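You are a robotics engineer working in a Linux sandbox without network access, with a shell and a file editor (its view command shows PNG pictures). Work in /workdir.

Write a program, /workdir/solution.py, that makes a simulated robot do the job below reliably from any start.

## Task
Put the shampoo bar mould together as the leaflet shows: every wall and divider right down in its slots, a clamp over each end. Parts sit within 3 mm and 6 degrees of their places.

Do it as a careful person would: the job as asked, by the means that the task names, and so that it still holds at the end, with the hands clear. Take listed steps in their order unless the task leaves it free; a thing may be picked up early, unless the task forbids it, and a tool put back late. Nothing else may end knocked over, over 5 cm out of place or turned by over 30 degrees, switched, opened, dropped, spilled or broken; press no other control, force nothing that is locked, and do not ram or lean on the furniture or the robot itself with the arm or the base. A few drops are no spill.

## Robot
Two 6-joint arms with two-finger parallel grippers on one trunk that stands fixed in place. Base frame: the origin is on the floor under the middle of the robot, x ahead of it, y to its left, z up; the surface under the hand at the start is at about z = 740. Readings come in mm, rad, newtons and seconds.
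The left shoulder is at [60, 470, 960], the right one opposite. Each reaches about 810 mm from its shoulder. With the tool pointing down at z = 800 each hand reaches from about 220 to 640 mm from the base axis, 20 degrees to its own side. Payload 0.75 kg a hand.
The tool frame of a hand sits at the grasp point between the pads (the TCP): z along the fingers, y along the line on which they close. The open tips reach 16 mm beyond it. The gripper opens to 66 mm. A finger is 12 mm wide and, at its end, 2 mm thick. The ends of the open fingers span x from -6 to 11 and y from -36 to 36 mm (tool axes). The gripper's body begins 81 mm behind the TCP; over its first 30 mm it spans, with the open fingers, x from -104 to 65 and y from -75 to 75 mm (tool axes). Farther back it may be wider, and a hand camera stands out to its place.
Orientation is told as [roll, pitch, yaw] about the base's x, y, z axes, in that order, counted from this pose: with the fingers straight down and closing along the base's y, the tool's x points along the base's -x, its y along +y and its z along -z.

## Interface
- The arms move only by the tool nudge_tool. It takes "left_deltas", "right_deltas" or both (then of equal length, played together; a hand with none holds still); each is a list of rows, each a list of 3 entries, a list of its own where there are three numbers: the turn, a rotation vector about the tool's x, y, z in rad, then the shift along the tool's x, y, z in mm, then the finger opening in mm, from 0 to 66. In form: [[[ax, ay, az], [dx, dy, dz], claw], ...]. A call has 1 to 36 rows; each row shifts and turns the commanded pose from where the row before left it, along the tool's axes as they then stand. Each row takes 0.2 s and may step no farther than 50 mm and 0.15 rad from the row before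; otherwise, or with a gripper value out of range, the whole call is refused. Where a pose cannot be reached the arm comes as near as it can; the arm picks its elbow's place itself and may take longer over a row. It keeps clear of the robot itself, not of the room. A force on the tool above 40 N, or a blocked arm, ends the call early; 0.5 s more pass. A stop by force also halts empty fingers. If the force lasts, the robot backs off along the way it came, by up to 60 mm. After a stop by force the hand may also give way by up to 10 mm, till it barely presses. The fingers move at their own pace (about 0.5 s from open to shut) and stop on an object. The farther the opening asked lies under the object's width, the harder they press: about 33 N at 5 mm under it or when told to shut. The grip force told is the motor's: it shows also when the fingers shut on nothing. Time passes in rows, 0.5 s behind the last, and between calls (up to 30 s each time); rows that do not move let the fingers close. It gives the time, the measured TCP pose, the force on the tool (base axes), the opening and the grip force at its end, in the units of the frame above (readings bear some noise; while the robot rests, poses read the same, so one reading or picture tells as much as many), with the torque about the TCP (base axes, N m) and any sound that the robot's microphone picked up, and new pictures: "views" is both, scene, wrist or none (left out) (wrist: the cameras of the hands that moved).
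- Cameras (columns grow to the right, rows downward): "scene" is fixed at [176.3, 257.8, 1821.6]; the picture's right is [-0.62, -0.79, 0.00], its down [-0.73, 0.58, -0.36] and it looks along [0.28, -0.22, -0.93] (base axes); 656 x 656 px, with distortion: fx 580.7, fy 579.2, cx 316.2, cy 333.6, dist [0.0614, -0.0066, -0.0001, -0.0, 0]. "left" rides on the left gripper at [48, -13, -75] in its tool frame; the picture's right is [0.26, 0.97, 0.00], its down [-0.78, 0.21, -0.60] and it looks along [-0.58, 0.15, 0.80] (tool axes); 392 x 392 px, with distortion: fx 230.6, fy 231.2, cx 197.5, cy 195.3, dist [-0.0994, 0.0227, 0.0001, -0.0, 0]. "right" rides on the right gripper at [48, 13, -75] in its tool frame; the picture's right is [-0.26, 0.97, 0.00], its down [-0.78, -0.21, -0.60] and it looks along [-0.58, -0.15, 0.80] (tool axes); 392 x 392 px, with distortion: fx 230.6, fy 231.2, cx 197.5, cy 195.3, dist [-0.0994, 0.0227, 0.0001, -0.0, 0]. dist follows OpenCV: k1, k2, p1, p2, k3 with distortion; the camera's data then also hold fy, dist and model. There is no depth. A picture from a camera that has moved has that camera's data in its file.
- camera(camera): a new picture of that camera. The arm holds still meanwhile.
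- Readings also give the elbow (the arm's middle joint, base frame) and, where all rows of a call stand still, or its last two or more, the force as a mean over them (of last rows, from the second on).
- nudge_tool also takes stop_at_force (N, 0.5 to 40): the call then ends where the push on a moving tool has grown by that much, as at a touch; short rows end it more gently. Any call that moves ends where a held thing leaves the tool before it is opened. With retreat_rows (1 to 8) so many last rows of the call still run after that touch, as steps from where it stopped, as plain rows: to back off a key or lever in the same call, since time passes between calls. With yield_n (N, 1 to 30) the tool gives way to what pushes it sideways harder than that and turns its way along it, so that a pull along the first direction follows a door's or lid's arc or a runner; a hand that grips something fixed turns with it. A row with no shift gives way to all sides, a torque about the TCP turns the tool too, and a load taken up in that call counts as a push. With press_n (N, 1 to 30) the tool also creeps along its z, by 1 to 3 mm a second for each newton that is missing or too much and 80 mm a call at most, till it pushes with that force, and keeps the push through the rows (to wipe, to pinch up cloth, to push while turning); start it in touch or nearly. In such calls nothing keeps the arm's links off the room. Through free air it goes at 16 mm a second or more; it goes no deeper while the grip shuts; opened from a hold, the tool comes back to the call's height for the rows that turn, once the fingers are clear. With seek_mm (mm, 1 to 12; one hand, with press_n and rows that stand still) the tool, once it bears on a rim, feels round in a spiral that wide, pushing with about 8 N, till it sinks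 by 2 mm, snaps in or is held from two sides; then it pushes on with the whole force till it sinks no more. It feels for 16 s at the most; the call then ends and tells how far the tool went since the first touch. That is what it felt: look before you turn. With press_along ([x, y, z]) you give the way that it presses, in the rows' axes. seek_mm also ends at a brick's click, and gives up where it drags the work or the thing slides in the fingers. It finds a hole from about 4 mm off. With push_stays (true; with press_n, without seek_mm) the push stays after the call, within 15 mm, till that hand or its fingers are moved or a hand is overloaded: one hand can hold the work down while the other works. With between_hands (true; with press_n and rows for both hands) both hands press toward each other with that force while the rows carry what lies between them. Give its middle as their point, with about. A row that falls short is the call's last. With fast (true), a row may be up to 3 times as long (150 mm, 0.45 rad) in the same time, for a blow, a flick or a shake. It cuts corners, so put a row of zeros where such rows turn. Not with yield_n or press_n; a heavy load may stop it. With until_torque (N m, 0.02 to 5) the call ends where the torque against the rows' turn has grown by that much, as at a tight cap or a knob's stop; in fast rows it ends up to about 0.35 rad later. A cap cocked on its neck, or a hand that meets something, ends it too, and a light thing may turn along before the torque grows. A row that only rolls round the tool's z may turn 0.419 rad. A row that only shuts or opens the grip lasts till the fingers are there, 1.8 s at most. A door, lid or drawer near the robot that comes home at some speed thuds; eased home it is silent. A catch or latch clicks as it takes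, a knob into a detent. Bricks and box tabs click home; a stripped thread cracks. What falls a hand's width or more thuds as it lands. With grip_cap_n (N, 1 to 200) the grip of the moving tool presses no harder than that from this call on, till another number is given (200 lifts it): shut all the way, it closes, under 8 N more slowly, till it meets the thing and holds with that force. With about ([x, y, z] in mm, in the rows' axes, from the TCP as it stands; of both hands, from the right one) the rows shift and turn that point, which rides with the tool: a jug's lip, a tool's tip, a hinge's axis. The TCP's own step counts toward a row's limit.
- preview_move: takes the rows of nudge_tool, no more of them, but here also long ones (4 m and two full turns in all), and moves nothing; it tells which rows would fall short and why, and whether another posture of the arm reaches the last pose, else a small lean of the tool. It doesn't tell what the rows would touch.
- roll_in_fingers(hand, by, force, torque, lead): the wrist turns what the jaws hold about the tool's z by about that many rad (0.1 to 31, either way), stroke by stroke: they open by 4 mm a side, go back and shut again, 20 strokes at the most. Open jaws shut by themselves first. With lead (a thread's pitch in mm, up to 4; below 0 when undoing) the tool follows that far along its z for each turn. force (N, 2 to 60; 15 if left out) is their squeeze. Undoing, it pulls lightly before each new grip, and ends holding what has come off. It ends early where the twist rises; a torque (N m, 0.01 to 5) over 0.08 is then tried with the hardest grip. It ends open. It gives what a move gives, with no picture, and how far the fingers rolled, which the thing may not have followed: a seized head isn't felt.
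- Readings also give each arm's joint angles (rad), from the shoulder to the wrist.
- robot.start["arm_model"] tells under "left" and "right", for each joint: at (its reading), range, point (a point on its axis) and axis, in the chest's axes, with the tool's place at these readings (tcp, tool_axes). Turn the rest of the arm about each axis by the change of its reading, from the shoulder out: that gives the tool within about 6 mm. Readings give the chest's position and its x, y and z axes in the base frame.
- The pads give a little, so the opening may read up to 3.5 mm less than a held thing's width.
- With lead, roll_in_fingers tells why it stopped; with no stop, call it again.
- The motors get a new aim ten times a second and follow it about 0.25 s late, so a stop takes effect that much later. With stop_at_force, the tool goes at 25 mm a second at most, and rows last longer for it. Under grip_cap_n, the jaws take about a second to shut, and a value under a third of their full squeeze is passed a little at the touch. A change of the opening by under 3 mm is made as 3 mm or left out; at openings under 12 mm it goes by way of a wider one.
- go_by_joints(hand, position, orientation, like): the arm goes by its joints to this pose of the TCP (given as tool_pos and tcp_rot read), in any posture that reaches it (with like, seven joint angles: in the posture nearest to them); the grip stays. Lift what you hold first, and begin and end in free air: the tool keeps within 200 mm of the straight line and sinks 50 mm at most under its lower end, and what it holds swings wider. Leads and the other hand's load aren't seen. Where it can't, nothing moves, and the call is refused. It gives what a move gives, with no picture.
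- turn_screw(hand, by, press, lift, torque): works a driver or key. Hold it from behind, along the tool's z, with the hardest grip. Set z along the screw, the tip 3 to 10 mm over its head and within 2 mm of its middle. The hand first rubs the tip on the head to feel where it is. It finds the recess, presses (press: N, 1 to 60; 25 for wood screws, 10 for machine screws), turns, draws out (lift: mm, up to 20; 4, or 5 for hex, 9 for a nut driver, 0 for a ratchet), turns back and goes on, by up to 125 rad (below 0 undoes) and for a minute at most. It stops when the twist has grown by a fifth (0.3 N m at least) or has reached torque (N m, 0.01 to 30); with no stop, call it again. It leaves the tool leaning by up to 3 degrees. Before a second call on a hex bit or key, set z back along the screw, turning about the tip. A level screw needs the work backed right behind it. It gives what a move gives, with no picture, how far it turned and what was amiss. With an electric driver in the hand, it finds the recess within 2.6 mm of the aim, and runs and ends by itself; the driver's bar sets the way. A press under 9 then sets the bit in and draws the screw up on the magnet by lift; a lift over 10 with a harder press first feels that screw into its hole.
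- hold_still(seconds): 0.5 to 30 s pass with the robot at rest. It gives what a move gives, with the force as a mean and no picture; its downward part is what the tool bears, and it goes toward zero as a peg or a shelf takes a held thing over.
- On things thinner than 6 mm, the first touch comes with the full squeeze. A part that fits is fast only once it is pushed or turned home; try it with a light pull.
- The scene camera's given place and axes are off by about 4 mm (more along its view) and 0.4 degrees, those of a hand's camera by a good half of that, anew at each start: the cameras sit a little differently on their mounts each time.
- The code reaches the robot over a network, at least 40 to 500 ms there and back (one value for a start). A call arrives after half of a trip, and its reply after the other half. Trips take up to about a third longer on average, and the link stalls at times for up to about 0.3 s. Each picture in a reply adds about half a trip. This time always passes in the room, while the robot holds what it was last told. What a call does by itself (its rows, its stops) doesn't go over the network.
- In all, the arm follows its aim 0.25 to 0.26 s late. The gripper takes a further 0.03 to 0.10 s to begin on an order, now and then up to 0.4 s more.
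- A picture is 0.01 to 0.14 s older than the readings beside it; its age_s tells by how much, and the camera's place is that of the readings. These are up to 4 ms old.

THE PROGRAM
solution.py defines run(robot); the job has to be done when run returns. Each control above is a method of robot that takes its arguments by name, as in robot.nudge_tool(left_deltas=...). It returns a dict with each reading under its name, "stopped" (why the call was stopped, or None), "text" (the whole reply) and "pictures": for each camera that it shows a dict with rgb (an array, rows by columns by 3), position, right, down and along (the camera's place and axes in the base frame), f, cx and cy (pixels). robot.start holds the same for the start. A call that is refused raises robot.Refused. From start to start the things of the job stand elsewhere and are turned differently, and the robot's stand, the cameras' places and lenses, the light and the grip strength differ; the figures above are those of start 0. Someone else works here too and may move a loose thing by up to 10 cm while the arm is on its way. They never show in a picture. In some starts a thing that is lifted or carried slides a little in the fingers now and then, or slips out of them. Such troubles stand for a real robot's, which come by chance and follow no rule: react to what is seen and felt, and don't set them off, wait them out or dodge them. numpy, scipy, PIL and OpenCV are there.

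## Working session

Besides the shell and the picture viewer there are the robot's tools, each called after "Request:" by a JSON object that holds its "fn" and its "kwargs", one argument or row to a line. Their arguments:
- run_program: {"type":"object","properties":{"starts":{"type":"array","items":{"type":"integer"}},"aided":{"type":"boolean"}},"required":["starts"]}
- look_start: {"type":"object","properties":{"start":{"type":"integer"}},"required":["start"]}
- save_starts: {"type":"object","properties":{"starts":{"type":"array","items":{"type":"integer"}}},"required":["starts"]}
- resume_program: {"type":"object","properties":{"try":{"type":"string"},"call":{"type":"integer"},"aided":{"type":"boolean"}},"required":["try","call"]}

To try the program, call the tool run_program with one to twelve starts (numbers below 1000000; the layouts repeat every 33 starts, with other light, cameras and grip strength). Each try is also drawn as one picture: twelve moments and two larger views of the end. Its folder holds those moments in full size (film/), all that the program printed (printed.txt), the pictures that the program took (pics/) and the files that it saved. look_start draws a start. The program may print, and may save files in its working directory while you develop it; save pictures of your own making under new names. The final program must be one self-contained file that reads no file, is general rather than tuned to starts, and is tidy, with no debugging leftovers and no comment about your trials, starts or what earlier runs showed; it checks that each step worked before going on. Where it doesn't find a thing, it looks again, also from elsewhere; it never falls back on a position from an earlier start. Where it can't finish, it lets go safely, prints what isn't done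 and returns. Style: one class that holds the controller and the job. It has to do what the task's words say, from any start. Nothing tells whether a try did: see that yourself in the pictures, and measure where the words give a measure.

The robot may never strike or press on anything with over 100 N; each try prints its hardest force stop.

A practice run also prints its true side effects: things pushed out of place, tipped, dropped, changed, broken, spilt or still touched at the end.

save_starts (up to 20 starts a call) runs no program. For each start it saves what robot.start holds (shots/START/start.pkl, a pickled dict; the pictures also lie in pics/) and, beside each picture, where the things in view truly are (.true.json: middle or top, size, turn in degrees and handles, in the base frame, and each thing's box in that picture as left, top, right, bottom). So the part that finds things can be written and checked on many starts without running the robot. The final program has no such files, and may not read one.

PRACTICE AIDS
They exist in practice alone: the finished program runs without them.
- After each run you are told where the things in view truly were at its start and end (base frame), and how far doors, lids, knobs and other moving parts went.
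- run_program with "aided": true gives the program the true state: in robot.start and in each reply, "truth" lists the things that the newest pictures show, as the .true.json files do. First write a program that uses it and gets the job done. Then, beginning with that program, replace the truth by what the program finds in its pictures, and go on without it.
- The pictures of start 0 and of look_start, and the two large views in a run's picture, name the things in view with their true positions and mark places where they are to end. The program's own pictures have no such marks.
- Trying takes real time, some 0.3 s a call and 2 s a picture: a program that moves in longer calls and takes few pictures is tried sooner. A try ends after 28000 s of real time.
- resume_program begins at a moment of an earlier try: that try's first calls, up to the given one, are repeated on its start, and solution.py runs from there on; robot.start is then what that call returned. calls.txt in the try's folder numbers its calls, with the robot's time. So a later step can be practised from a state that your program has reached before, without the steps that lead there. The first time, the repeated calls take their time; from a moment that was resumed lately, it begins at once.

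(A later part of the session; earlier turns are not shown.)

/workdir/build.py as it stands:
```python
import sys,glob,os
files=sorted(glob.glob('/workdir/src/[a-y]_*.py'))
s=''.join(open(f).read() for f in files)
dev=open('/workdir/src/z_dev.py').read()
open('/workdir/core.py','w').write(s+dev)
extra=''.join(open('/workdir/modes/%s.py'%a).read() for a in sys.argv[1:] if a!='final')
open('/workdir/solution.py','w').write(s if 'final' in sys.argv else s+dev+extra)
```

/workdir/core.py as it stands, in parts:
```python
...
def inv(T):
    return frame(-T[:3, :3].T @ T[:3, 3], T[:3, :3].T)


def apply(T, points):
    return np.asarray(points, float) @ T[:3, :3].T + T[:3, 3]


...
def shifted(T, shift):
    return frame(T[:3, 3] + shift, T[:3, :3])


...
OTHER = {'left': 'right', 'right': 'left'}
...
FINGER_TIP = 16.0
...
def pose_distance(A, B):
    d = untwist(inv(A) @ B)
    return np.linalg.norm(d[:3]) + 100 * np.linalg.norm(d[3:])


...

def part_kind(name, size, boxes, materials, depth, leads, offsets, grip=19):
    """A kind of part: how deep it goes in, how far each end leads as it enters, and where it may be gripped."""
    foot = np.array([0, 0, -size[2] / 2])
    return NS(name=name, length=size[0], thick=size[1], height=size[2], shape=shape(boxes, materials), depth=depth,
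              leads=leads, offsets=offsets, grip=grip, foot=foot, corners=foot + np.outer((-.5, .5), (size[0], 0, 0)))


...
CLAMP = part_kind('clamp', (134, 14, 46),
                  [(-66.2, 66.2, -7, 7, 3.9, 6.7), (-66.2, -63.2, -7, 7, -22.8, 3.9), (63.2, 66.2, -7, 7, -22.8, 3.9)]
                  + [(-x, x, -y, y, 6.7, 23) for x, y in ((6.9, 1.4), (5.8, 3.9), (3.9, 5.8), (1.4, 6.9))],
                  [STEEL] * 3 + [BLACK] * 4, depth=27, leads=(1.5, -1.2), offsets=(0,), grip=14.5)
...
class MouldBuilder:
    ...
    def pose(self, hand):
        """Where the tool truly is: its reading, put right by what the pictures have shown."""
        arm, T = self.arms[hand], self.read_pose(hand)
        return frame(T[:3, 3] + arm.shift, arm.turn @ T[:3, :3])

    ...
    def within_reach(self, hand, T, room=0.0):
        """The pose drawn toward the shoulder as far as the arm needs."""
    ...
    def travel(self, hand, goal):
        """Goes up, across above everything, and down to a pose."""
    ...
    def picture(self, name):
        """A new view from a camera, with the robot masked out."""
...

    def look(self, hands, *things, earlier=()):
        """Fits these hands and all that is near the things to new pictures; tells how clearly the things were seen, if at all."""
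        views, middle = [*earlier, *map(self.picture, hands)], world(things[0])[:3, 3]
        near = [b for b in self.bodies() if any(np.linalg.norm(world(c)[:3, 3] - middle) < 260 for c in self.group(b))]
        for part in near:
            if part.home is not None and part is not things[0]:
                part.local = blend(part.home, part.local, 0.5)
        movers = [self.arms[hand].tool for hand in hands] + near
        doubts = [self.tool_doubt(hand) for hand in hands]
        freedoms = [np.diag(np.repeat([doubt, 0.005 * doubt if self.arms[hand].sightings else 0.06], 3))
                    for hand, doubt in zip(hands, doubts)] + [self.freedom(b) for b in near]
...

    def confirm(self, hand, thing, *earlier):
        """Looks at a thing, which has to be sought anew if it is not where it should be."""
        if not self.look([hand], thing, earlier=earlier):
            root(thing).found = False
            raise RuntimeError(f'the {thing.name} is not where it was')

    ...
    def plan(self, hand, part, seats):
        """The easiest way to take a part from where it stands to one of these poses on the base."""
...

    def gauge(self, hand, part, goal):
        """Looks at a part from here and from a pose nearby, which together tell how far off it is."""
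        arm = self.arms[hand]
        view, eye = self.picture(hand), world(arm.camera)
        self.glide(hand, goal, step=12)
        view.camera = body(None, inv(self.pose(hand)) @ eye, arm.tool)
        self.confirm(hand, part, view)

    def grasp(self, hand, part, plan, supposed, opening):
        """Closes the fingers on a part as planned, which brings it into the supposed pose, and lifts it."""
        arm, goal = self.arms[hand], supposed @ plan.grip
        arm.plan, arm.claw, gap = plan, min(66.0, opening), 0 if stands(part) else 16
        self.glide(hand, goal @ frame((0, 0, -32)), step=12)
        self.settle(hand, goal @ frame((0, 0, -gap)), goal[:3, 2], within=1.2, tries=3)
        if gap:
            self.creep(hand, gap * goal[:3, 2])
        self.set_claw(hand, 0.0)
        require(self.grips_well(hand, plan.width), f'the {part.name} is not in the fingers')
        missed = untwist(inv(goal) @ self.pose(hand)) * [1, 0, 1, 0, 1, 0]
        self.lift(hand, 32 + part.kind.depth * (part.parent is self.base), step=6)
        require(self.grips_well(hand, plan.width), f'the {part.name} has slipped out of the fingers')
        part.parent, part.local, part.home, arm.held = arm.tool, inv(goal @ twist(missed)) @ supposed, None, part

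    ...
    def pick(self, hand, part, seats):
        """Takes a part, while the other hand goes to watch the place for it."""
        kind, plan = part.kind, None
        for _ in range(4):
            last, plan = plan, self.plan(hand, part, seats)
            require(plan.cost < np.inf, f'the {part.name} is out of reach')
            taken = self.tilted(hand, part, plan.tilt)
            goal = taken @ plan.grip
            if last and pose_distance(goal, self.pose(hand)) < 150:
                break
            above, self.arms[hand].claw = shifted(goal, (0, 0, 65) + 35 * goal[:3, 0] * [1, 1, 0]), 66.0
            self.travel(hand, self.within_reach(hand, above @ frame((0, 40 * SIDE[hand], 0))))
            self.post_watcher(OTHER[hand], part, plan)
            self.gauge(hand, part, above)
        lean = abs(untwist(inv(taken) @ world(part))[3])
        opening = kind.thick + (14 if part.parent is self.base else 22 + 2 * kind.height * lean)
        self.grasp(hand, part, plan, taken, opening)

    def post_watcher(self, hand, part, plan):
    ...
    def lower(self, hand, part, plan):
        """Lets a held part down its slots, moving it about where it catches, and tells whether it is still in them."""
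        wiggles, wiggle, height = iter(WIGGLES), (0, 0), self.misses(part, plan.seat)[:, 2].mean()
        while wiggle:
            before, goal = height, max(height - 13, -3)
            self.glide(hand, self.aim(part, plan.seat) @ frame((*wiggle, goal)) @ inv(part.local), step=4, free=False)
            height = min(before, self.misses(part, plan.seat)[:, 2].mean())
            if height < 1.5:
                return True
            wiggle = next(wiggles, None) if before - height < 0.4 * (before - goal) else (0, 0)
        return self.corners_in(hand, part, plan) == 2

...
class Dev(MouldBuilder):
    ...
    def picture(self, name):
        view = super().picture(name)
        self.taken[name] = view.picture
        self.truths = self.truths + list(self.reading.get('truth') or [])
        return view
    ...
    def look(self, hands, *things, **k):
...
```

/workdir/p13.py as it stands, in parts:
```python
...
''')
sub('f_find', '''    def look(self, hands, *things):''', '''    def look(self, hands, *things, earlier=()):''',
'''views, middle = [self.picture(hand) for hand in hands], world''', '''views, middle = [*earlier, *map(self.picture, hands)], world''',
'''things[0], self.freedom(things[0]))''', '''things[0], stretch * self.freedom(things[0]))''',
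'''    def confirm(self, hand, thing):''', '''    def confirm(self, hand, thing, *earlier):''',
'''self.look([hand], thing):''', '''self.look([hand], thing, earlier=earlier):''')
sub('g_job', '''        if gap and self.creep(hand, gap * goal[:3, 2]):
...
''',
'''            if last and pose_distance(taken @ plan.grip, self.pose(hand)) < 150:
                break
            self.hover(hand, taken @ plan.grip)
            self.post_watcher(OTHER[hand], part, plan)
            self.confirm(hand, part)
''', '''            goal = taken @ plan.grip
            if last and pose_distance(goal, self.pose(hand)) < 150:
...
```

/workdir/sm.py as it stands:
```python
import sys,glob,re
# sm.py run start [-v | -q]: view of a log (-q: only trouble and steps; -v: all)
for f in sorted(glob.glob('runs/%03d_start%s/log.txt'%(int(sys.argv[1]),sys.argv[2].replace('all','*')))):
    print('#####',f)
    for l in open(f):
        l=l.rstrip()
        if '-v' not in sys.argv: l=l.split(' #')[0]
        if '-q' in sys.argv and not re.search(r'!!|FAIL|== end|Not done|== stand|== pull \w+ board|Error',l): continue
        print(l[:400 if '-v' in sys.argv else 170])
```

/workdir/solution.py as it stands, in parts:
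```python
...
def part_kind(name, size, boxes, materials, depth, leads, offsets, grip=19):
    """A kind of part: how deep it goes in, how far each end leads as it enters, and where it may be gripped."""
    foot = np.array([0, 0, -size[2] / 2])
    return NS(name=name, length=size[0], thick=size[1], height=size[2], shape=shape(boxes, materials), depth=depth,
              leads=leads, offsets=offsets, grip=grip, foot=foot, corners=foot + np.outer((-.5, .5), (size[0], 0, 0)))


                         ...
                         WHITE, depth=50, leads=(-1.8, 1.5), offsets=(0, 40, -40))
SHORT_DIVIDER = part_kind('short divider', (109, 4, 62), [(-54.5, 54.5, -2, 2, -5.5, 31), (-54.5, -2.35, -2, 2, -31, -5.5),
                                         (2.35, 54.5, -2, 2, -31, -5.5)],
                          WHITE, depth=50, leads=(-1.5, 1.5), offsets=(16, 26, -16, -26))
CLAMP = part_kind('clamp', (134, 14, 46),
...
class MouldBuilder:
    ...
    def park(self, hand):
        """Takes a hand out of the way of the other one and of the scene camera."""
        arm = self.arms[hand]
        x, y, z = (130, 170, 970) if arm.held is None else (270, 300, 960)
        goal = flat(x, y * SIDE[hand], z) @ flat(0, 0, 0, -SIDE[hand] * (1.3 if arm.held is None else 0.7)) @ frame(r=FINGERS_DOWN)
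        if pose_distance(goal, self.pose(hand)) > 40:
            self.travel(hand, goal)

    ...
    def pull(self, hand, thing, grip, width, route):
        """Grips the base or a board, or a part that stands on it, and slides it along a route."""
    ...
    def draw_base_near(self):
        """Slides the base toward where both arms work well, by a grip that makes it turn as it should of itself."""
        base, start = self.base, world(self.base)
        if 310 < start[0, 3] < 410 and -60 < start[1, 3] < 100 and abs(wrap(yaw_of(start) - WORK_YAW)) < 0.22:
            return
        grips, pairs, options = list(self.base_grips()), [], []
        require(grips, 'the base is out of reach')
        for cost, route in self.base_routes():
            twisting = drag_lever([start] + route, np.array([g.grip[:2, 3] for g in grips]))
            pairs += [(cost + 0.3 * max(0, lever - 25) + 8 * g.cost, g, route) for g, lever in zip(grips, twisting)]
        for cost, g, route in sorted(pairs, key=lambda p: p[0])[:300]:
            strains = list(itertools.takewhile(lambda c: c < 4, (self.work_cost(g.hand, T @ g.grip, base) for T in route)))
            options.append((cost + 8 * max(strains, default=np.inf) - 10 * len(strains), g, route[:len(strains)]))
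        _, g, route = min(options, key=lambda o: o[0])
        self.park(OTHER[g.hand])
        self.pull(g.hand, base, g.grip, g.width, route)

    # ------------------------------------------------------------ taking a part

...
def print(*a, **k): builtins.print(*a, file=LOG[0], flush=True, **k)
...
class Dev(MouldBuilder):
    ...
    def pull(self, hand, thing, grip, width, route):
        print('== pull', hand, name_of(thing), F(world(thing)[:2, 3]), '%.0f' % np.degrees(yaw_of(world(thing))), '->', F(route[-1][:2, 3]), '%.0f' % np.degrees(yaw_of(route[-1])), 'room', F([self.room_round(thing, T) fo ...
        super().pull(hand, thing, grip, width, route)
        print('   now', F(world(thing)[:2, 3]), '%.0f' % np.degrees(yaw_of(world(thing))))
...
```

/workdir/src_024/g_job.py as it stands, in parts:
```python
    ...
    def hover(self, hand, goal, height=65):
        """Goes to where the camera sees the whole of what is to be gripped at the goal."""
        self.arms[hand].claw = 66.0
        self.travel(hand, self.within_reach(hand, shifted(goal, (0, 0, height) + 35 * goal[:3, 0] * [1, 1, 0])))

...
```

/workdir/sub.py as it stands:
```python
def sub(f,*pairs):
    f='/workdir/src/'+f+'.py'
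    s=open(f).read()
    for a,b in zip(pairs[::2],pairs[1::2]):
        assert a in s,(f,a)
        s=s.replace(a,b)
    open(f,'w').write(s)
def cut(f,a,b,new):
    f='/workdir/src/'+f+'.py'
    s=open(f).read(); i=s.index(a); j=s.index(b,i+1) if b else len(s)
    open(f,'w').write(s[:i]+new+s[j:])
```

```bash
cd /workdir && cat > p15.py <<'E'
from sub import *
sub('f_find', 'def look(self, hands, *things, earlier=()):', 'def look(self, hands, *things):',
    '[*earlier, *map(self.picture, hands)], world', '[self.picture(hand) for hand in hands], world',
    'def confirm(self, hand, thing, *earlier):', 'def confirm(self, hand, thing):',
    'self.look([hand], thing, earlier=earlier):', 'self.look([hand], thing):')
cut('g_job', '    def gauge(', '    def grasp(', '''    def hover(self, hand, goal):
        """Goes to where the camera sees the whole of what is to be gripped at the goal."""
        self.arms[hand].claw = 66.0
        self.travel(hand, self.within_reach(hand, shifted(goal, (0, 0, 65) + 35 * goal[:3, 0] * [1, 1, 0])))

''')
cut('g_job', '            goal = taken @ plan.grip\n', '        lean = abs(', '''            if last and pose_distance(taken @ plan.grip, self.pose(hand)) < 150:
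                break
            self.hover(hand, taken @ plan.grip)
            self.post_watcher(OTHER[hand], part, plan)
            self.confirm(hand, part)
''')
sub('g_job', '''        while wiggle:
            before, goal = height, max(height - 13, -3)
''', '''        # Fingers that reach down past a clamp's bar come to rest on the mould; the clamp drops the rest of the way.
        floor = max(0, 5 - apply(inv(part.local), (0, 0, FINGER_TIP))[2]) * (part.kind is CLAMP)
        while wiggle:
            before, goal = height, max(height - 13, floor - 3)
''', 'if height < 1.5:', 'if height < floor + 1.5:')
sub('c_parts', 'offsets, grip=19)', 'offsets, grip=24)')
E
python p15.py && python build.py
grep -B4 -A3 "!! stop" runs/032_start133/log.txt | sed 's/#.*s \(left\|right\)/# \1/' | cut -c1-170; grep -B6 -A8 "!! SETBACK" runs/032_start136/log.txt | sed 's/#.*s \(left\|right\)/# \1/' | cut -c1-170;  sed -n '/== stand up left/,/== pick left/p' runs/032_start150/log.txt | sed 's/#.*s \(left\|right\)/# \1/' | cut -c1-170
```

```text
    L19 base 0.84 abs [3.3 12.8] yaw -50 true 129 # right jump [-0.2 0.1 0.5] [-0.0 -0.4 0.0] q [1.24 0.93 1.15 -0.45 1.35 2.29]
    L20 base 0.94 abs [3.8 13.1] yaw -50 true 129 # right jump [-0.6 -0.3 -3.5] [-0.7 1.1 0.1] q [1.23 0.78 1.05 -0.42 1.59 2.16]
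   now [366.8 7.1] -50
== pick left side [526 297 780] t 106.9
  !! stop left [168 163 963] t 110.4 None ['11 (row 11: the arm would meet the other arm; short by 9.0 mm and 0.07 rad)']
  !! SETBACK the left arm was stopped on its way t 110.4 L 20 l w 66.0 z 963 r w 66.0 z 883
    C21 scene base [0.96 0.74] abs [6.8 5.9] yaw -50 true 129
== pick left side [526 297 780] t 125.0
    L7 board 0.86 abs [3.9 -0.9] yaw -89 true -90 # right jump [4.6 1.7 6.0] [3.6 -1.1 -1.4] q [0.23 -0.07 2.12 0.01 1.04 -0.12]
    L8 board 0.83 abs [4.0 -1.0] yaw -89 true -90 # right jump [-2.0 2.4 1.0] [-0.2 1.0 0.1] q [0.49 -0.05 2.12 -0.07 1.05 0.16]
    K9 at [376 -356] [0.84 0.73] abs [4.2 -2.4 0.8] dyaw 1 tilt 0 up [-0.02 0.00 1.00] 4s
== pull right base [535.8 -19.5] -89 -> [345.0 -40.0] -54 room [16 18 19 21 16 14 28 38]
    L10 base 0.84 abs [4.4 1.1] yaw -88 true -89 # right jump [6.8 -4.7 4.2] [1.1 -1.5 -0.5] q [0.74 0.79 1.03 0.48 0.98 -1.09]
    L11 base 0.64 abs [4.4 1.1] yaw -88 true -89 # right jump [2.0 -2.3 -0.6] [0.2 0.4 -0.1] q [0.76 0.90 1.05 0.51 0.89 -1.13]
  !! SETBACK the base is not in the fingers t 77.3 L 11 l w 66.0 z 976 r w 0.0 z 784
    C12 scene base [0.92 0.69] abs [7.4 -1.0] yaw -86 true -86
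== pull left base [439.4 -23.0] -86 -> [365.0 -10.0] -54 room [19 22 22 19 18 25 39 50]
    L13 base 0.95 abs [0.5 -1.3] yaw -85 true -86 # left jump [-2.3 -0.2 -0.3] [0.2 0.1 1.1] q [0.69 0.86 0.80 0.15 1.31 -0.89]
    L14 base 0.95 abs [0.5 -1.3] yaw -85 true -86 # left jump [0.0 -1.6 2.1] [0.7 -1.0 0.6] q [0.70 0.90 0.94 0.17 1.13 -0.93]
    L15 base 0.84 abs [-2.7 -0.8] yaw -86 true -86 # left jump [0.8 -0.5 -2.2] [0.4 0.1 0.3] q [0.69 0.98 1.01 0.20 0.98 -0.98]
    L16 base 0.87 abs [-2.9 -0.9] yaw -82 true -82 # left jump [0.1 -0.0 -0.2] [0.0 -0.0 0.0] q [0.71 0.92 1.12 0.18 0.91 -0.89]
    L17 base 0.86 abs [-0.0 -0.1] yaw -77 true -77 # left jump [0.4 0.4 -0.1] [-0.3 -0.2 0.4] q [0.74 0.88 1.20 0.16 0.86 -0.78]
    L18 base 0.88 abs [-0.6 0.7] yaw -73 true -73 # left jump [-0.3 -0.4 -0.2] [0.2 0.1 -0.1] q [0.78 0.85 1.25 0.16 0.82 -0.69]
== stand up left
    L91 clamp 0.83 abs [-0.7 -9.3 1.4] dyaw -1 tilt 90 # left jump [-2.2 1.2 2.2] [-0.6 0.2 -0.5] q [0.18 0.22 1.91 0.08 0.95 -0.05]
    L92 clamp 0.90 abs [-0.7 -9.4 1.8] dyaw -1 tilt 90 # left jump [-0.2 -5.3 0.2] [-0.3 -1.4 -0.6] q [0.29 0.31 1.99 -0.23 0.67 1.00]
  !! SETBACK the clamp is not in the fingers t 702.2 L 92 l w 0.0 z 782 r w 28.2 z 873
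    C93 scene base [0.92 0.70] abs [-4.2 -10.5] yaw -50 true -50
== stand up left
    L94 clamp 0.87 abs [-0.8 -10.0 2.5] dyaw -0 tilt 90 # left jump [0.9 -1.2 0.3] [0.0 -0.0 -0.1] q [0.21 0.23 1.89 0.06 0.96 -0.02]
    L95 clamp 0.95 abs [-0.4 -9.7 2.2] dyaw -0 tilt 90 # left jump [1.9 3.7 10.7] [0.3 0.2 -1.0] q [0.14 0.36 1.82 0.07 0.95 -2.47]
    L96 clamp 0.93 abs [-6.0 -8.1 1.0] dyaw -0 tilt 90 # left jump [-1.7 -4.0 0.2] [0.8 -0.1 -0.3] q [0.82 0.08 2.10 0.06 0.91 -0.04]
    L97 clamp 0.86 abs [-5.9 -8.1 1.0] dyaw -0 tilt 90 # left jump [-11.7 2.4 -4.3] [-0.0 1.7 -0.9] q [0.29 0.32 2.26 0.98 0.90 0.74]
    L98 clamp 0.93 abs [-5.9 -7.5 3.4] dyaw 0 tilt 0 # left jump [-0.8 2.8 2.6] [-0.3 0.5 0.1] q [0.72 0.00 2.21 0.07 0.89 -0.06]
== pick left clamp [295 244 766] t 840.0
```

```bash
cd /workdir && cat > p16.py <<'E'
from sub import *
sub('g_job', '''        self.pull(g.hand, base, g.grip, g.width, route)
''', '''        self.pull(g.hand, base, g.grip, g.width, route)
        self.park(g.hand)
''')
sub('c_parts', '''SHORT_DIVIDER = part_kind('short divider', (109, 4, 62), [(-54.5, 54.5, -2, 2, -5.5, 31), (-54.5, -2.35, -2, 2, -31, -5.5),
                                         (2.35, 54.5, -2, 2, -31, -5.5)],
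''', '''SHORT_DIVIDER = part_kind('short divider', (109, 4, 62),
                          [(-54.5, 54.5, -2, 2, -5.5, 31), (-54.5, -2.35, -2, 2, -31, -5.5), (2.35, 54.5, -2, 2, -31, -5.5)],
''')
E
python p16.py && python build.py final && python - <<'E'
import ast,re,collections
s=open('solution.py').read(); t=ast.parse(s)
names=set()
for n in ast.walk(t):
    if isinstance(n,(ast.FunctionDef,ast.ClassDef)): names.add(n.name)
for n in t.body:
    if isinstance(n,ast.Assign):
        for x in ast.walk(n):
            if isinstance(x,ast.Name) and isinstance(x.ctx,ast.Store): names.add(x.id)
    if isinstance(n,(ast.Import,ast.ImportFrom)):
        for a in n.names: names.add(a.asname or a.name)
print([n for n in names if len(re.findall(r'\b%s\b'%n,s))<2])
for f in ast.walk(t):
    if isinstance(f,ast.FunctionDef):
        st={x.id for x in ast.walk(f) if isinstance(x,ast.Name) and isinstance(x.ctx,ast.Store)}|{a.arg for a in f.args.args}
        ld={x.id for x in ast.walk(f) if isinstance(x,ast.Name) and isinstance(x.ctx,ast.Load)}
        u=st-ld-{'_','self'}
        if u: print(f.name,u)
L=s.split('\n'); print(len(L),[(i+1,len(l)) for i,l in enumerate(L) if len(l)>135])
E
python build.py
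```

```text
['__init__']
1585 [(240, 137), (342, 138), (1212, 139)]
```

Request:
{"fn": "run_program", "kwargs": {
  "starts": [142,137,143,144,146,147,148,149,151,152,153,155],
  "aided": true
}}

```text
start 142: the program ran to its end; ended at 845 s after 514 calls; force stops 0; side effects: none; picture: runs/033_start142/film.png
truly, at the start (base frame, mm): mould base middle [528.0, 114.0, 752.0], turned -7.0 degrees; mould side middle [552.0, 383.0, 780.0], turned -86.0 degrees; mould end middle [705.0, -163.0, 774.0], turned -90.0 degrees; mould clamp middle [505.0, -235.0, 774.0], turned -90.0 degrees; mould side middle [617.0, 387.0, 780.0], turned -86.0 degrees; mould end middle [705.0, -307.0, 774.0], turned -90.0 degrees; mould clamp middle [407.0, 393.0, 767.0], turned -13.0 degrees; long divider middle [687.0, 392.0, 774.0], turned -86.0 degrees; short divider middle [570.0, -163.0, 780.0], turned -90.0 degrees; short divider middle [570.0, -307.0, 780.0], turned -90.0 degrees; short divider middle [635.0, -163.0, 780.0], turned -90.0 degrees; short divider middle [635.0, -307.0, 780.0], turned -90.0 degrees; parts board middle [605.0, -235.0, 759.0], turned -90.0 degrees
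truly, at the end (base frame, mm): mould base middle [369.0, 48.0, 752.0], turned -49.0 degrees; mould side middle [411.0, 85.0, 783.0], turned 132.0 degrees; mould end middle [300.0, 127.0, 789.0], turned -139.0 degrees; mould clamp middle [438.0, -30.0, 810.0], turned -139.0 degrees; mould side middle [327.0, 11.0, 783.0], turned -48.0 degrees; mould end middle [439.0, -30.0, 789.0], turned 42.0 degrees; mould clamp middle [299.0, 126.0, 810.0], turned -138.0 degrees; long divider middle [369.0, 48.0, 789.0], turned -48.0 degrees; short divider middle [409.0, 3.0, 795.0], turned -139.0 degrees; short divider middle [382.0, 33.0, 795.0], turned 41.0 degrees; short divider middle [356.0, 63.0, 795.0], turned -139.0 degrees; short divider middle [329.0, 93.0, 795.0], turned 42.0 degrees

start 137: the program ran to its end; ended at 752 s after 482 calls; force stops 0; side effects: none; picture: runs/033_start137/film.png
truly, at the start (base frame, mm): mould base middle [589.0, 77.0, 752.0], turned -87.0 degrees; mould side middle [520.0, 375.0, 780.0], turned -90.0 degrees; mould end middle [655.0, -163.0, 774.0], turned -90.0 degrees; mould clamp middle [367.0, -219.0, 763.0], turned -70.0 degrees; mould side middle [585.0, 375.0, 780.0], turned -90.0 degrees; mould end middle [655.0, -307.0, 774.0], turned -90.0 degrees; mould clamp middle [355.0, 378.0, 763.0], turned 152.0 degrees; long divider middle [655.0, 375.0, 774.0], turned -90.0 degrees; short divider middle [520.0, -163.0, 780.0], turned -90.0 degrees; short divider middle [520.0, -307.0, 780.0], turned -90.0 degrees; short divider middle [585.0, -163.0, 780.0], turned -90.0 degrees; short divider middle [585.0, -307.0, 780.0], turned -90.0 degrees; parts board middle [555.0, -235.0, 759.0], turned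 -90.0 degrees; parts board middle [555.0, 375.0, 759.0], turned -90.0 degrees; teal t-shirt middle [556.0, -518.0, 776.0], its own corners (two of the hem, then the upper outer ends) [[569.0, -600.0, 746.0], [552.0, -531.0, 745.0], [660.0, -471.0, 745.0], [481.0, -575.0, 745.0]], the middle of its top edge [581.0, -440.0, 750.0], 19% lying open
truly, at the end (base frame, mm): mould base middle [409.0, 71.0, 752.0], turned -60.0 degrees; mould side middle [457.0, 99.0, 783.0], turned 120.0 degrees; mould end middle [356.0, 162.0, 789.0], turned -150.0 degrees; mould clamp middle [462.0, -19.0, 810.0], turned -150.0 degrees; mould side middle [360.0, 43.0, 783.0], turned -60.0 degrees; mould end middle [463.0, -19.0, 789.0], turned 30.0 degrees; mould clamp middle [356.0, 161.0, 810.0], turned 30.0 degrees; long divider middle [409.0, 72.0, 789.0], turned -60.0 degrees; short divider middle [440.0, 20.0, 795.0], turned -150.0 degrees; short divider middle [419.0, 55.0, 795.0], turned 30.0 degrees; short divider middle [399.0, 89.0, 795.0], turned -150.0 degrees; short divider middle [379.0, 124.0, 795.0], turned 30.0 degrees

start 143: the program ran to its end; ended at 752 s after 439 calls; force stops 0; side effects: none; picture: runs/033_start143/film.png
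truly, at the start (base frame, mm): mould base middle [486.0, -11.0, 752.0], turned 159.0 degrees; mould side middle [517.0, 306.0, 780.0], turned -90.0 degrees; mould end middle [651.0, -282.0, 774.0], turned -92.0 degrees; mould clamp middle [428.0, -380.0, 773.0], turned -168.0 degrees; mould side middle [582.0, 305.0, 780.0], turned -90.0 degrees; mould end middle [646.0, -426.0, 774.0], turned -92.0 degrees; mould clamp middle [388.0, 376.0, 767.0], turned 32.0 degrees; long divider middle [652.0, 305.0, 774.0], turned -90.0 degrees; short divider middle [516.0, -277.0, 780.0], turned -92.0 degrees; short divider middle [511.0, -421.0, 780.0], turned -92.0 degrees; short divider middle [581.0, -280.0, 780.0], turned -92.0 degrees; short divider middle [576.0, -423.0, 780.0], turned -92.0 degrees; parts board middle [549.0, -351.0, 759.0], turned -92.0 degrees; parts board middle [552.0, 306.0, 759.0], turned -90.0 degrees
truly, at the end (base frame, mm): mould base middle [346.0, 3.0, 752.0], turned 131.0 degrees; mould side middle [389.0, 39.0, 783.0], turned 131.0 degrees; mould end middle [278.0, 83.0, 789.0], turned -139.0 degrees; mould clamp middle [414.0, -77.0, 810.0], turned -139.0 degrees; mould side middle [304.0, -34.0, 783.0], turned -49.0 degrees; mould end middle [414.0, -77.0, 789.0], turned 40.0 degrees; mould clamp middle [278.0, 82.0, 810.0], turned 41.0 degrees; long divider middle [347.0, 2.0, 789.0], turned -50.0 degrees; short divider middle [385.0, -43.0, 795.0], turned 41.0 degrees; short divider middle [359.0, -13.0, 795.0], turned 41.0 degrees; short divider middle [333.0, 17.0, 795.0], turned -139.0 degrees; short divider middle [307.0, 48.0, 795.0], turned 41.0 degrees

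start 144: the program ran to its end; ended at 865 s after 510 calls; force stops 0; side effects: none; picture: runs/033_start144/film.png
truly, at the start (base frame, mm): mould base middle [504.0, 15.0, 752.0], turned -150.0 degrees; mould side middle [514.0, 327.0, 780.0], turned -87.0 degrees; mould end middle [648.0, -211.0, 774.0], turned -88.0 degrees; mould clamp middle [371.0, -342.0, 767.0], turned -163.0 degrees; mould side middle [579.0, 330.0, 780.0], turned -87.0 degrees; mould end middle [652.0, -355.0, 774.0], turned -88.0 degrees; mould clamp middle [431.0, 407.0, 767.0], turned -97.0 degrees; long divider middle [649.0, 333.0, 774.0], turned -87.0 degrees; short divider middle [513.0, -215.0, 780.0], turned -88.0 degrees; short divider middle [517.0, -359.0, 780.0], turned -88.0 degrees; short divider middle [578.0, -214.0, 780.0], turned -88.0 degrees; short divider middle [582.0, -357.0, 780.0], turned -88.0 degrees; parts board middle [549.0, 328.0, 759.0], turned -87.0 degrees; parts board middle [550.0, -286.0, 759.0], turned -88.0 degrees
truly, at the end (base frame, mm): mould base middle [344.0, 16.0, 752.0], turned 130.0 degrees; mould side middle [386.0, 53.0, 783.0], turned 130.0 degrees; mould end middle [276.0, 97.0, 789.0], turned -140.0 degrees; mould clamp middle [411.0, -64.0, 810.0], turned -140.0 degrees; mould side middle [300.0, -19.0, 783.0], turned -50.0 degrees; mould end middle [411.0, -64.0, 789.0], turned 40.0 degrees; mould clamp middle [276.0, 96.0, 810.0], turned -140.0 degrees; long divider middle [343.0, 17.0, 789.0], turned -50.0 degrees; short divider middle [382.0, -29.0, 795.0], turned 40.0 degrees; short divider middle [356.0, 1.0, 795.0], turned 40.0 degrees; short divider middle [330.0, 32.0, 795.0], turned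 -140.0 degrees; short divider middle [305.0, 63.0, 795.0], turned 40.0 degrees

start 146: the program ran to its end; ended at 813 s after 491 calls; force stops 0; side effects: none; picture: runs/033_start146/film.png
truly, at the start (base frame, mm): mould base middle [540.0, -39.0, 752.0], turned 164.0 degrees; mould side middle [509.0, 288.0, 780.0], turned -86.0 degrees; mould end middle [647.0, -283.0, 774.0], turned -89.0 degrees; mould clamp middle [384.0, -323.0, 767.0], turned 127.0 degrees; mould side middle [574.0, 292.0, 780.0], turned -86.0 degrees; mould end middle [651.0, -427.0, 774.0], turned -89.0 degrees; mould clamp middle [415.0, 317.0, 767.0], turned -103.0 degrees; long divider middle [644.0, 296.0, 774.0], turned -86.0 degrees; short divider middle [513.0, -287.0, 780.0], turned -89.0 degrees; short divider middle [516.0, -431.0, 780.0], turned -89.0 degrees; short divider middle [577.0, -285.0, 780.0], turned -89.0 degrees; short divider middle [581.0, -429.0, 780.0], turned -89.0 degrees; parts board middle [549.0, -358.0, 759.0], turned -89.0 degrees; teal t-shirt middle [556.0, -618.0, 776.0], its own corners (two of the hem, then the upper outer ends) [[569.0, -700.0, 746.0], [552.0, -631.0, 745.0], [660.0, -571.0, 745.0], [481.0, -675.0, 745.0]], the middle of its top edge [581.0, -540.0, 750.0], 19% lying open; laundry tub middle [565.0, -626.0, 782.0], turned -90.0 degrees
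truly, at the end (base frame, mm): mould base middle [377.0, 9.0, 752.0], turned 124.0 degrees; mould side middle [424.0, 41.0, 783.0], turned 124.0 degrees; mould end middle [318.0, 96.0, 789.0], turned -146.0 degrees; mould clamp middle [365.0, -321.0, 747.0], turned 111.0 degrees; mould side middle [331.0, -22.0, 783.0], turned -56.0 degrees; mould end middle [436.0, -78.0, 789.0], turned 34.0 degrees; mould clamp middle [415.0, 317.0, 767.0], turned -103.0 degrees; long divider middle [377.0, 9.0, 789.0], turned -56.0 degrees; short divider middle [411.0, -40.0, 795.0], turned 34.0 degrees; short divider middle [388.0, -7.0, 795.0], turned 34.0 degrees; short divider middle [366.0, 26.0, 795.0], turned 34.0 degrees; short divider middle [343.0, 59.0, 795.0], turned 34.0 degrees

start 147: the program ran to its end; ended at 738 s after 435 calls; force stops 0; side effects: none; picture: runs/033_start147/film.png
truly, at the start (base frame, mm): mould base middle [493.0, 61.0, 752.0], turned 150.0 degrees; mould side middle [520.0, 375.0, 780.0], turned -90.0 degrees; mould end middle [655.0, -163.0, 774.0], turned -90.0 degrees; mould clamp middle [381.0, -282.0, 767.0], turned 35.0 degrees; mould side middle [585.0, 375.0, 780.0], turned -90.0 degrees; mould end middle [655.0, -307.0, 774.0], turned -90.0 degrees; mould clamp middle [394.0, 442.0, 763.0], turned 85.0 degrees; long divider middle [655.0, 375.0, 774.0], turned -90.0 degrees; short divider middle [520.0, -163.0, 780.0], turned -90.0 degrees; short divider middle [520.0, -307.0, 780.0], turned -90.0 degrees; short divider middle [585.0, -163.0, 780.0], turned -90.0 degrees; short divider middle [585.0, -307.0, 780.0], turned -90.0 degrees; parts board middle [555.0, -235.0, 759.0], turned -90.0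 degrees; teal t-shirt middle [556.0, -518.0, 776.0], its own corners (two of the hem, then the upper outer ends) [[569.0, -600.0, 746.0], [552.0, -531.0, 745.0], [660.0, -471.0, 745.0], [481.0, -575.0, 745.0]], the middle of its top edge [581.0, -440.0, 750.0], 19% lying open; laundry tub middle [565.0, -526.0, 782.0], turned -90.0 degrees; parts board middle [555.0, 375.0, 759.0], turned -90.0 degrees
truly, at the end (base frame, mm): mould base middle [359.0, 75.0, 752.0], turned 126.0 degrees; mould side middle [405.0, 107.0, 783.0], turned 126.0 degrees; mould end middle [299.0, 160.0, 789.0], turned -144.0 degrees; mould clamp middle [419.0, -10.0, 810.0], turned 35.0 degrees; mould side middle [314.0, 42.0, 783.0], turned -55.0 degrees; mould end middle [421.0, -11.0, 789.0], turned 36.0 degrees; mould clamp middle [298.0, 160.0, 810.0], turned -144.0 degrees; long divider middle [360.0, 74.0, 789.0], turned -54.0 degrees; short divider middle [395.0, 26.0, 795.0], turned -144.0 degrees; short divider middle [371.0, 58.0, 795.0], turned 36.0 degrees; short divider middle [348.0, 91.0, 795.0], turned -144.0 degrees; short divider middle [325.0, 123.0, 795.0], turned 36.0 degrees

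start 148: the program ran to its end; ended at 783 s after 476 calls; force stops 0; side effects: none; picture: runs/033_start148/film.png
truly, at the start (base frame, mm): mould base middle [498.0, 15.0, 752.0], turned -164.0 degrees; mould side middle [520.0, 325.0, 780.0], turned -90.0 degrees; mould end middle [655.0, -213.0, 774.0], turned -90.0 degrees; mould clamp middle [414.0, -278.0, 771.0], turned -171.0 degrees; mould side middle [585.0, 325.0, 780.0], turned -90.0 degrees; mould end middle [655.0, -357.0, 774.0], turned -90.0 degrees; mould clamp middle [422.0, 385.0, 767.0], turned 58.0 degrees; long divider middle [655.0, 325.0, 774.0], turned -90.0 degrees; short divider middle [520.0, -213.0, 780.0], turned -90.0 degrees; short divider middle [520.0, -357.0, 780.0], turned -90.0 degrees; short divider middle [585.0, -213.0, 780.0], turned -90.0 degrees; short divider middle [585.0, -357.0, 780.0], turned -90.0 degrees; parts board middle [555.0, -285.0, 759.0], turned -90.0 degrees; teal t-shirt middle [556.0, -568.0, 776.0], its own corners (two of the hem, then the upper outer ends) [[569.0, -650.0, 746.0], [552.0, -581.0, 745.0], [660.0, -521.0, 745.0], [481.0, -625.0, 745.0]], the middle of its top edge [581.0, -490.0, 750.0], 19% lying open; parts board middle [555.0, 325.0, 759.0], turned -90.0 degrees; laundry tub middle [565.0, -576.0, 782.0], turned -90.0 degrees
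truly, at the end (base frame, mm): mould base middle [366.0, 18.0, 752.0], turned 132.0 degrees; mould side middle [407.0, 55.0, 783.0], turned 132.0 degrees; mould end middle [296.0, 97.0, 789.0], turned -138.0 degrees; mould clamp middle [436.0, -61.0, 810.0], turned -138.0 degrees; mould side middle [324.0, -19.0, 783.0], turned -48.0 degrees; mould end middle [436.0, -60.0, 789.0], turned 41.0 degrees; mould clamp middle [295.0, 96.0, 810.0], turned 42.0 degrees; long divider middle [365.0, 19.0, 789.0], turned -48.0 degrees; short divider middle [405.0, -26.0, 795.0], turned 42.0 degrees; short divider middle [378.0, 4.0, 795.0], turned 42.0 degrees; short divider middle [352.0, 33.0, 795.0], turned -138.0 degrees; short divider middle [325.0, 63.0, 795.0], turned 42.0 degrees

start 149: the program ran to its end; ended at 751 s after 442 calls; force stops 0; side effects: none; picture: runs/033_start149/film.png
truly, at the start (base frame, mm): mould base middle [554.0, -28.0, 752.0], turned -96.0 degrees; mould side middle [515.0, 290.0, 780.0], turned -95.0 degrees; mould end middle [655.0, -263.0, 774.0], turned -90.0 degrees; mould clamp middle [397.0, -319.0, 767.0], turned -131.0 degrees; mould side middle [579.0, 285.0, 780.0], turned -95.0 degrees; mould end middle [655.0, -407.0, 774.0], turned -90.0 degrees; mould clamp middle [417.0, 356.0, 771.0], turned -27.0 degrees; long divider middle [649.0, 279.0, 774.0], turned -95.0 degrees; short divider middle [520.0, -263.0, 780.0], turned -90.0 degrees; short divider middle [520.0, -407.0, 780.0], turned -90.0 degrees; short divider middle [585.0, -263.0, 780.0], turned -90.0 degrees; short divider middle [585.0, -407.0, 780.0], turned -90.0 degrees; parts board middle [555.0, -335.0, 759.0], turned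 -90.0 degrees; parts board middle [549.0, 287.0, 759.0], turned -95.0 degrees
truly, at the end (base frame, mm): mould base middle [394.0, -18.0, 752.0], turned -59.0 degrees; mould side middle [442.0, 11.0, 783.0], turned 122.0 degrees; mould end middle [340.0, 71.0, 789.0], turned -149.0 degrees; mould clamp middle [449.0, -108.0, 810.0], turned -149.0 degrees; mould side middle [346.0, -48.0, 783.0], turned -59.0 degrees; mould end middle [450.0, -108.0, 789.0], turned 31.0 degrees; mould clamp middle [338.0, 72.0, 810.0], turned -148.0 degrees; long divider middle [395.0, -19.0, 789.0], turned -58.0 degrees; short divider middle [426.0, -70.0, 795.0], turned 31.0 degrees; short divider middle [405.0, -36.0, 795.0], turned 31.0 degrees; short divider middle [384.0, -1.0, 795.0], turned -149.0 degrees; short divider middle [363.0, 33.0, 795.0], turned 31.0 degrees

start 151: the program ran to its end; ended at 656 s after 439 calls; force stops 0; side effects: none; picture: runs/033_start151/film.png
truly, at the start (base frame, mm): mould base middle [491.0, -4.0, 752.0], turned 161.0 degrees; mould side middle [520.0, 275.0, 780.0], turned -90.0 degrees; mould end middle [654.0, -277.0, 774.0], turned -93.0 degrees; mould clamp middle [421.0, -321.0, 771.0], turned 46.0 degrees; mould side middle [585.0, 275.0, 780.0], turned -90.0 degrees; mould end middle [646.0, -420.0, 774.0], turned -93.0 degrees; mould clamp middle [439.0, 324.0, 773.0], turned -36.0 degrees; long divider middle [655.0, 275.0, 774.0], turned -90.0 degrees; short divider middle [520.0, -269.0, 780.0], turned -93.0 degrees; short divider middle [512.0, -413.0, 780.0], turned -93.0 degrees; short divider middle [585.0, -273.0, 780.0], turned -93.0 degrees; short divider middle [576.0, -416.0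, 780.0], turned -93.0 degrees; parts board middle [551.0, -343.0, 759.0], turned -93.0 degrees; teal t-shirt middle [556.0, -618.0, 776.0], its own corners (two of the hem, then the upper outer ends) [[569.0, -700.0, 746.0], [552.0, -631.0, 745.0], [660.0, -571.0, 745.0], [481.0, -675.0, 745.0]], the middle of its top edge [581.0, -540.0, 750.0], 19% lying open; laundry tub middle [565.0, -626.0, 782.0], turned -90.0 degrees
truly, at the end (base frame, mm): mould base middle [353.0, -5.0, 752.0], turned 130.0 degrees; mould side middle [396.0, 31.0, 783.0], turned 131.0 degrees; mould end middle [285.0, 73.0, 789.0], turned -140.0 degrees; mould clamp middle [421.0, -85.0, 810.0], turned 40.0 degrees; mould side middle [311.0, -42.0, 783.0], turned -49.0 degrees; mould end middle [423.0, -85.0, 789.0], turned 41.0 degrees; mould clamp middle [285.0, 73.0, 810.0], turned -139.0 degrees; long divider middle [354.0, -6.0, 789.0], turned -49.0 degrees; short divider middle [393.0, -51.0, 795.0], turned 40.0 degrees; short divider middle [367.0, -21.0, 795.0], turned 40.0 degrees; short divider middle [341.0, 9.0, 795.0], turned -140.0 degrees; short divider middle [315.0, 39.0, 795.0], turned 40.0 degrees

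start 152: the program ran to its end; ended at 1499 s after 798 calls; force stops 0; side effects: none; picture: runs/033_start152/film.png
truly, at the start (base frame, mm): mould base middle [509.0, 35.0, 752.0], turned 158.0 degrees; mould side middle [509.0, 346.0, 780.0], turned -92.0 degrees; mould end middle [647.0, -185.0, 774.0], turned -88.0 degrees; mould clamp middle [401.0, -234.0, 767.0], turned 105.0 degrees; mould side middle [574.0, 344.0, 780.0], turned -92.0 degrees; mould end middle [652.0, -329.0, 774.0], turned -88.0 degrees; mould clamp middle [432.0, 372.0, 774.0], turned -49.0 degrees; long divider middle [644.0, 342.0, 774.0], turned -92.0 degrees; short divider middle [512.0, -189.0, 780.0], turned -88.0 degrees; short divider middle [517.0, -333.0, 780.0], turned -88.0 degrees; short divider middle [577.0, -187.0, 780.0], turned -88.0 degrees; short divider middle [582.0, -331.0, 780.0], turned -88.0 degrees; parts board middle [550.0, -260.0, 759.0], turned -88.0 degrees
truly, at the end (base frame, mm): mould base middle [378.0, 45.0, 752.0], turned 138.0 degrees; mould side middle [415.0, 87.0, 783.0], turned 138.0 degrees; mould end middle [295.0, 118.0, 789.0], turned -138.0 degrees; mould clamp middle [455.0, -25.0, 810.0], turned 48.0 degrees; mould side middle [236.0, -17.0, 746.0], turned -57.0 degrees; mould end middle [459.0, -30.0, 789.0], turned 54.0 degrees; mould clamp middle [301.0, 114.0, 810.0], turned -131.0 degrees; long divider middle [378.0, 43.0, 789.0], turned -42.0 degrees; short divider middle [422.0, 3.0, 795.0], turned 50.0 degrees; short divider middle [393.0, 30.0, 795.0], turned 50.0 degrees; short divider middle [363.0, 56.0, 795.0], turned -130.0 degrees; short divider middle [333.0, 83.0, 795.0], turned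 50.0 degrees

start 153: the program ran to its end; ended at 771 s after 440 calls; force stops 0; side effects: none; picture: runs/033_start153/film.png
truly, at the start (base frame, mm): mould base middle [560.0, 18.0, 752.0], turned -88.0 degrees; mould side middle [523.0, 315.0, 780.0], turned -90.0 degrees; mould end middle [650.0, -211.0, 774.0], turned -89.0 degrees; mould clamp middle [374.0, -280.0, 767.0], turned -135.0 degrees; mould side middle [588.0, 315.0, 780.0], turned -90.0 degrees; mould end middle [652.0, -355.0, 774.0], turned -89.0 degrees; mould clamp middle [378.0, 354.0, 767.0], turned -1.0 degrees; long divider middle [658.0, 315.0, 774.0], turned -90.0 degrees; short divider middle [515.0, -213.0, 780.0], turned -89.0 degrees; short divider middle [518.0, -357.0, 780.0], turned -89.0 degrees; short divider middle [580.0, -212.0, 780.0], turned -89.0 degrees; short divider middle [582.0, -356.0, 780.0], turned -89.0 degrees; parts board middle [558.0, 315.0, 759.0], turned -90.0 degrees; parts board middle [551.0, -285.0, 759.0], turned -89.0 degrees
truly, at the end (base frame, mm): mould base middle [397.0, 11.0, 752.0], turned -58.0 degrees; mould side middle [445.0, 41.0, 783.0], turned 122.0 degrees; mould end middle [342.0, 101.0, 789.0], turned -148.0 degrees; mould clamp middle [453.0, -78.0, 810.0], turned -148.0 degrees; mould side middle [350.0, -18.0, 783.0], turned -58.0 degrees; mould end middle [454.0, -78.0, 789.0], turned 32.0 degrees; mould clamp middle [342.0, 100.0, 810.0], turned -148.0 degrees; long divider middle [397.0, 12.0, 789.0], turned -58.0 degrees; short divider middle [429.0, -39.0, 795.0], turned 32.0 degrees; short divider middle [408.0, -5.0, 795.0], turned 32.0 degrees; short divider middle [387.0, 29.0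, 795.0], turned -148.0 degrees; short divider middle [366.0, 63.0, 795.0], turned 32.0 degrees

start 155: the program ran to its end; ended at 761 s after 441 calls; force stops 0; side effects: none; picture: runs/033_start155/film.png
truly, at the start (base frame, mm): mould base middle [528.0, -37.0, 752.0], turned -89.0 degrees; mould side middle [514.0, 273.0, 780.0], turned -86.0 degrees; mould end middle [653.0, -270.0, 774.0], turned -90.0 degrees; mould clamp middle [370.0, -350.0, 763.0], turned 66.0 degrees; mould side middle [579.0, 278.0, 780.0], turned -86.0 degrees; mould end middle [653.0, -414.0, 774.0], turned -90.0 degrees; mould clamp middle [377.0, 329.0, 767.0], turned 129.0 degrees; long divider middle [648.0, 283.0, 774.0], turned -86.0 degrees; short divider middle [518.0, -270.0, 780.0], turned -90.0 degrees; short divider middle [518.0, -414.0, 780.0], turned -90.0 degrees; short divider middle [583.0, -270.0, 780.0], turned -90.0 degrees; short divider middle [583.0, -414.0, 780.0], turned -90.0 degrees; parts board middle [553.0, -342.0, 759.0], turned -90.0 degrees
truly, at the end (base frame, mm): mould base middle [348.0, -38.0, 752.0], turned -56.0 degrees; mould side middle [395.0, -7.0, 783.0], turned 124.0 degrees; mould end middle [408.0, -125.0, 789.0], turned 34.0 degrees; mould clamp middle [407.0, -125.0, 810.0], turned 34.0 degrees; mould side middle [302.0, -69.0, 783.0], turned -56.0 degrees; mould end middle [290.0, 49.0, 789.0], turned -146.0 degrees; mould clamp middle [290.0, 49.0, 810.0], turned 35.0 degrees; long divider middle [350.0, -38.0, 789.0], turned -56.0 degrees; short divider middle [383.0, -88.0, 795.0], turned 34.0 degrees; short divider middle [360.0, -55.0, 795.0], turned 34.0 degrees; short divider middle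 [338.0, -22.0, 795.0], turned 34.0 degrees; short divider middle [316.0, 12.0, 795.0], turned 34.0 degrees
```

```bash
cd /workdir; python sm.py 33 all -q | cut -c1-140 | awk '/#####/{n=0} {n++; if(n<=12 || /== end|Not done/) print}'
```

```text
##### runs/033_start137/log.txt
  !! NOT IN1 short near [1.9 -1.7 49.9] far [1.9 -3.4 51.3] F [1 4 9]
  !! NOT IN1 short near [2.6 2.2 49.8] far [2.7 3.2 51.7] F [1 0 5]
== end t 751.8 fitted 11
##### runs/033_start142/log.txt
== pull right board [609.0 -233.2] -91 -> [563.1 -253.0] -91 room [-56 -71 -86]
  !! sits not [-3.8 0.3 -0.5 -3.8 0.6 -2.9]
  !! NOT IN2 long near [0.1 -0.4 47.8] far [0.1 -0.6 49.3] F [-3 3 2]
== pull right board [559.6 -248.5] -91 -> [610.4 -230.9] -91 room [30 36 43]
== end t 845.0 fitted 11
##### runs/033_start143/log.txt
== end t 752.0 fitted 11
##### runs/033_start144/log.txt
  !! NOT IN3 long near [1.0 0.8 43.8] far [1.0 0.2 47.8] F [-0 2 2]
== end t 864.7 fitted 11
##### runs/033_start146/log.txt
  !! NOT IN1 short near [-2.4 -1.4 49.4] far [-2.4 -1.4 51.6] F [0 -0 8]
  !! SETBACK the clamp has slipped out of the fingers t 633.9 L 84 l w 65.8 z 945 r w 0.0 z 827
  !! stop left [333 31 946] t 634.9 e tool; the commanded pose is now the measured one []
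    L87 FAIL clamp 0.00 abs [9.6 -1.1 21.6] dyaw 17 tilt 90
  !! SETBACK the clamp is not where it was t 666.7 L 87 l w 65.8 z 950 r w 66.0 z 855
== stand up right
  !! stop right [386 -316 774] t 723.1 e tool; the commanded pose is now the measured one []
  !! SETBACK the clamp has slipped out of the fingers t 724.7 L 93 l w 65.8 z 965 r w 0.0 z 794
== stand up right
  !! SETBACK the clamp is not in the fingers t 763.1 L 96 l w 65.8 z 965 r w 0.0 z 771
== stand up right
Not done, as the clamp is not in the fingers: clamp, clamp
== end t 813.0 fitted 9
##### runs/033_start147/log.txt
== end t 737.6 fitted 11
##### runs/033_start148/log.txt
    L11 FAIL base 0.00 abs [-49.1 -33.6] yaw 15 true -164
  !! SETBACK the base is not where it was t 54.8 L 11 l w 66.0 z 971 r w 66.0 z 823
== end t 783.0 fitted 11
##### runs/033_start149/log.txt
== end t 751.0 fitted 11
##### runs/033_start151/log.txt
  !! NOT IN1 long near [-2.3 -0.5 49.7] far [-2.3 -1.4 49.7] F [-2 4 10]
== end t 656.0 fitted 11
##### runs/033_start152/log.txt
  !! NOT down 9s near [-3.0 1.4 1.2] far [-2.8 -0.6 11.0] F [-14 16 11]
  !! sits not [3.2 0.9 -3.0 3.1 -0.2 -0.3]
  !! NOT down 19s near [2.7 -5.6 4.1] far [2.7 -2.7 2.0] F [3 -3 11]
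  !! NOT down 19s near [2.5 -5.5 3.9] far [2.6 -2.3 3.3] F [2 1 8]
  !! NOT down 19s near [2.8 -6.2 3.8] far [2.8 -4.9 4.0] F [2 -1 10]
  !! NOT down 16s near [2.6 -4.3 3.9] far [2.6 -5.2 3.6] F [0 1 16]
  !! sits not [1.6 -0.4 3.6 1.6 -0.4 4.2]
  !! SETBACK the clamp does not sit right down t 1105.2 L 128 l w 27.7 z 877 r w 65.9 z 963
  !! sits not [-2.6 -0.8 3.7 -2.6 -1.8 1.8]
  !! sits not [-1.7 -0.9 3.0 -1.7 -1.6 1.2]
  !! SETBACK the clamp does not sit right down t 1222.7 L 137 l w 28.4 z 873 r w 65.9 z 953
== end t 1499.2 fitted 11
##### runs/033_start153/log.txt
== end t 771.3 fitted 11
##### runs/033_start155/log.txt
== end t 760.8 fitted 11
```

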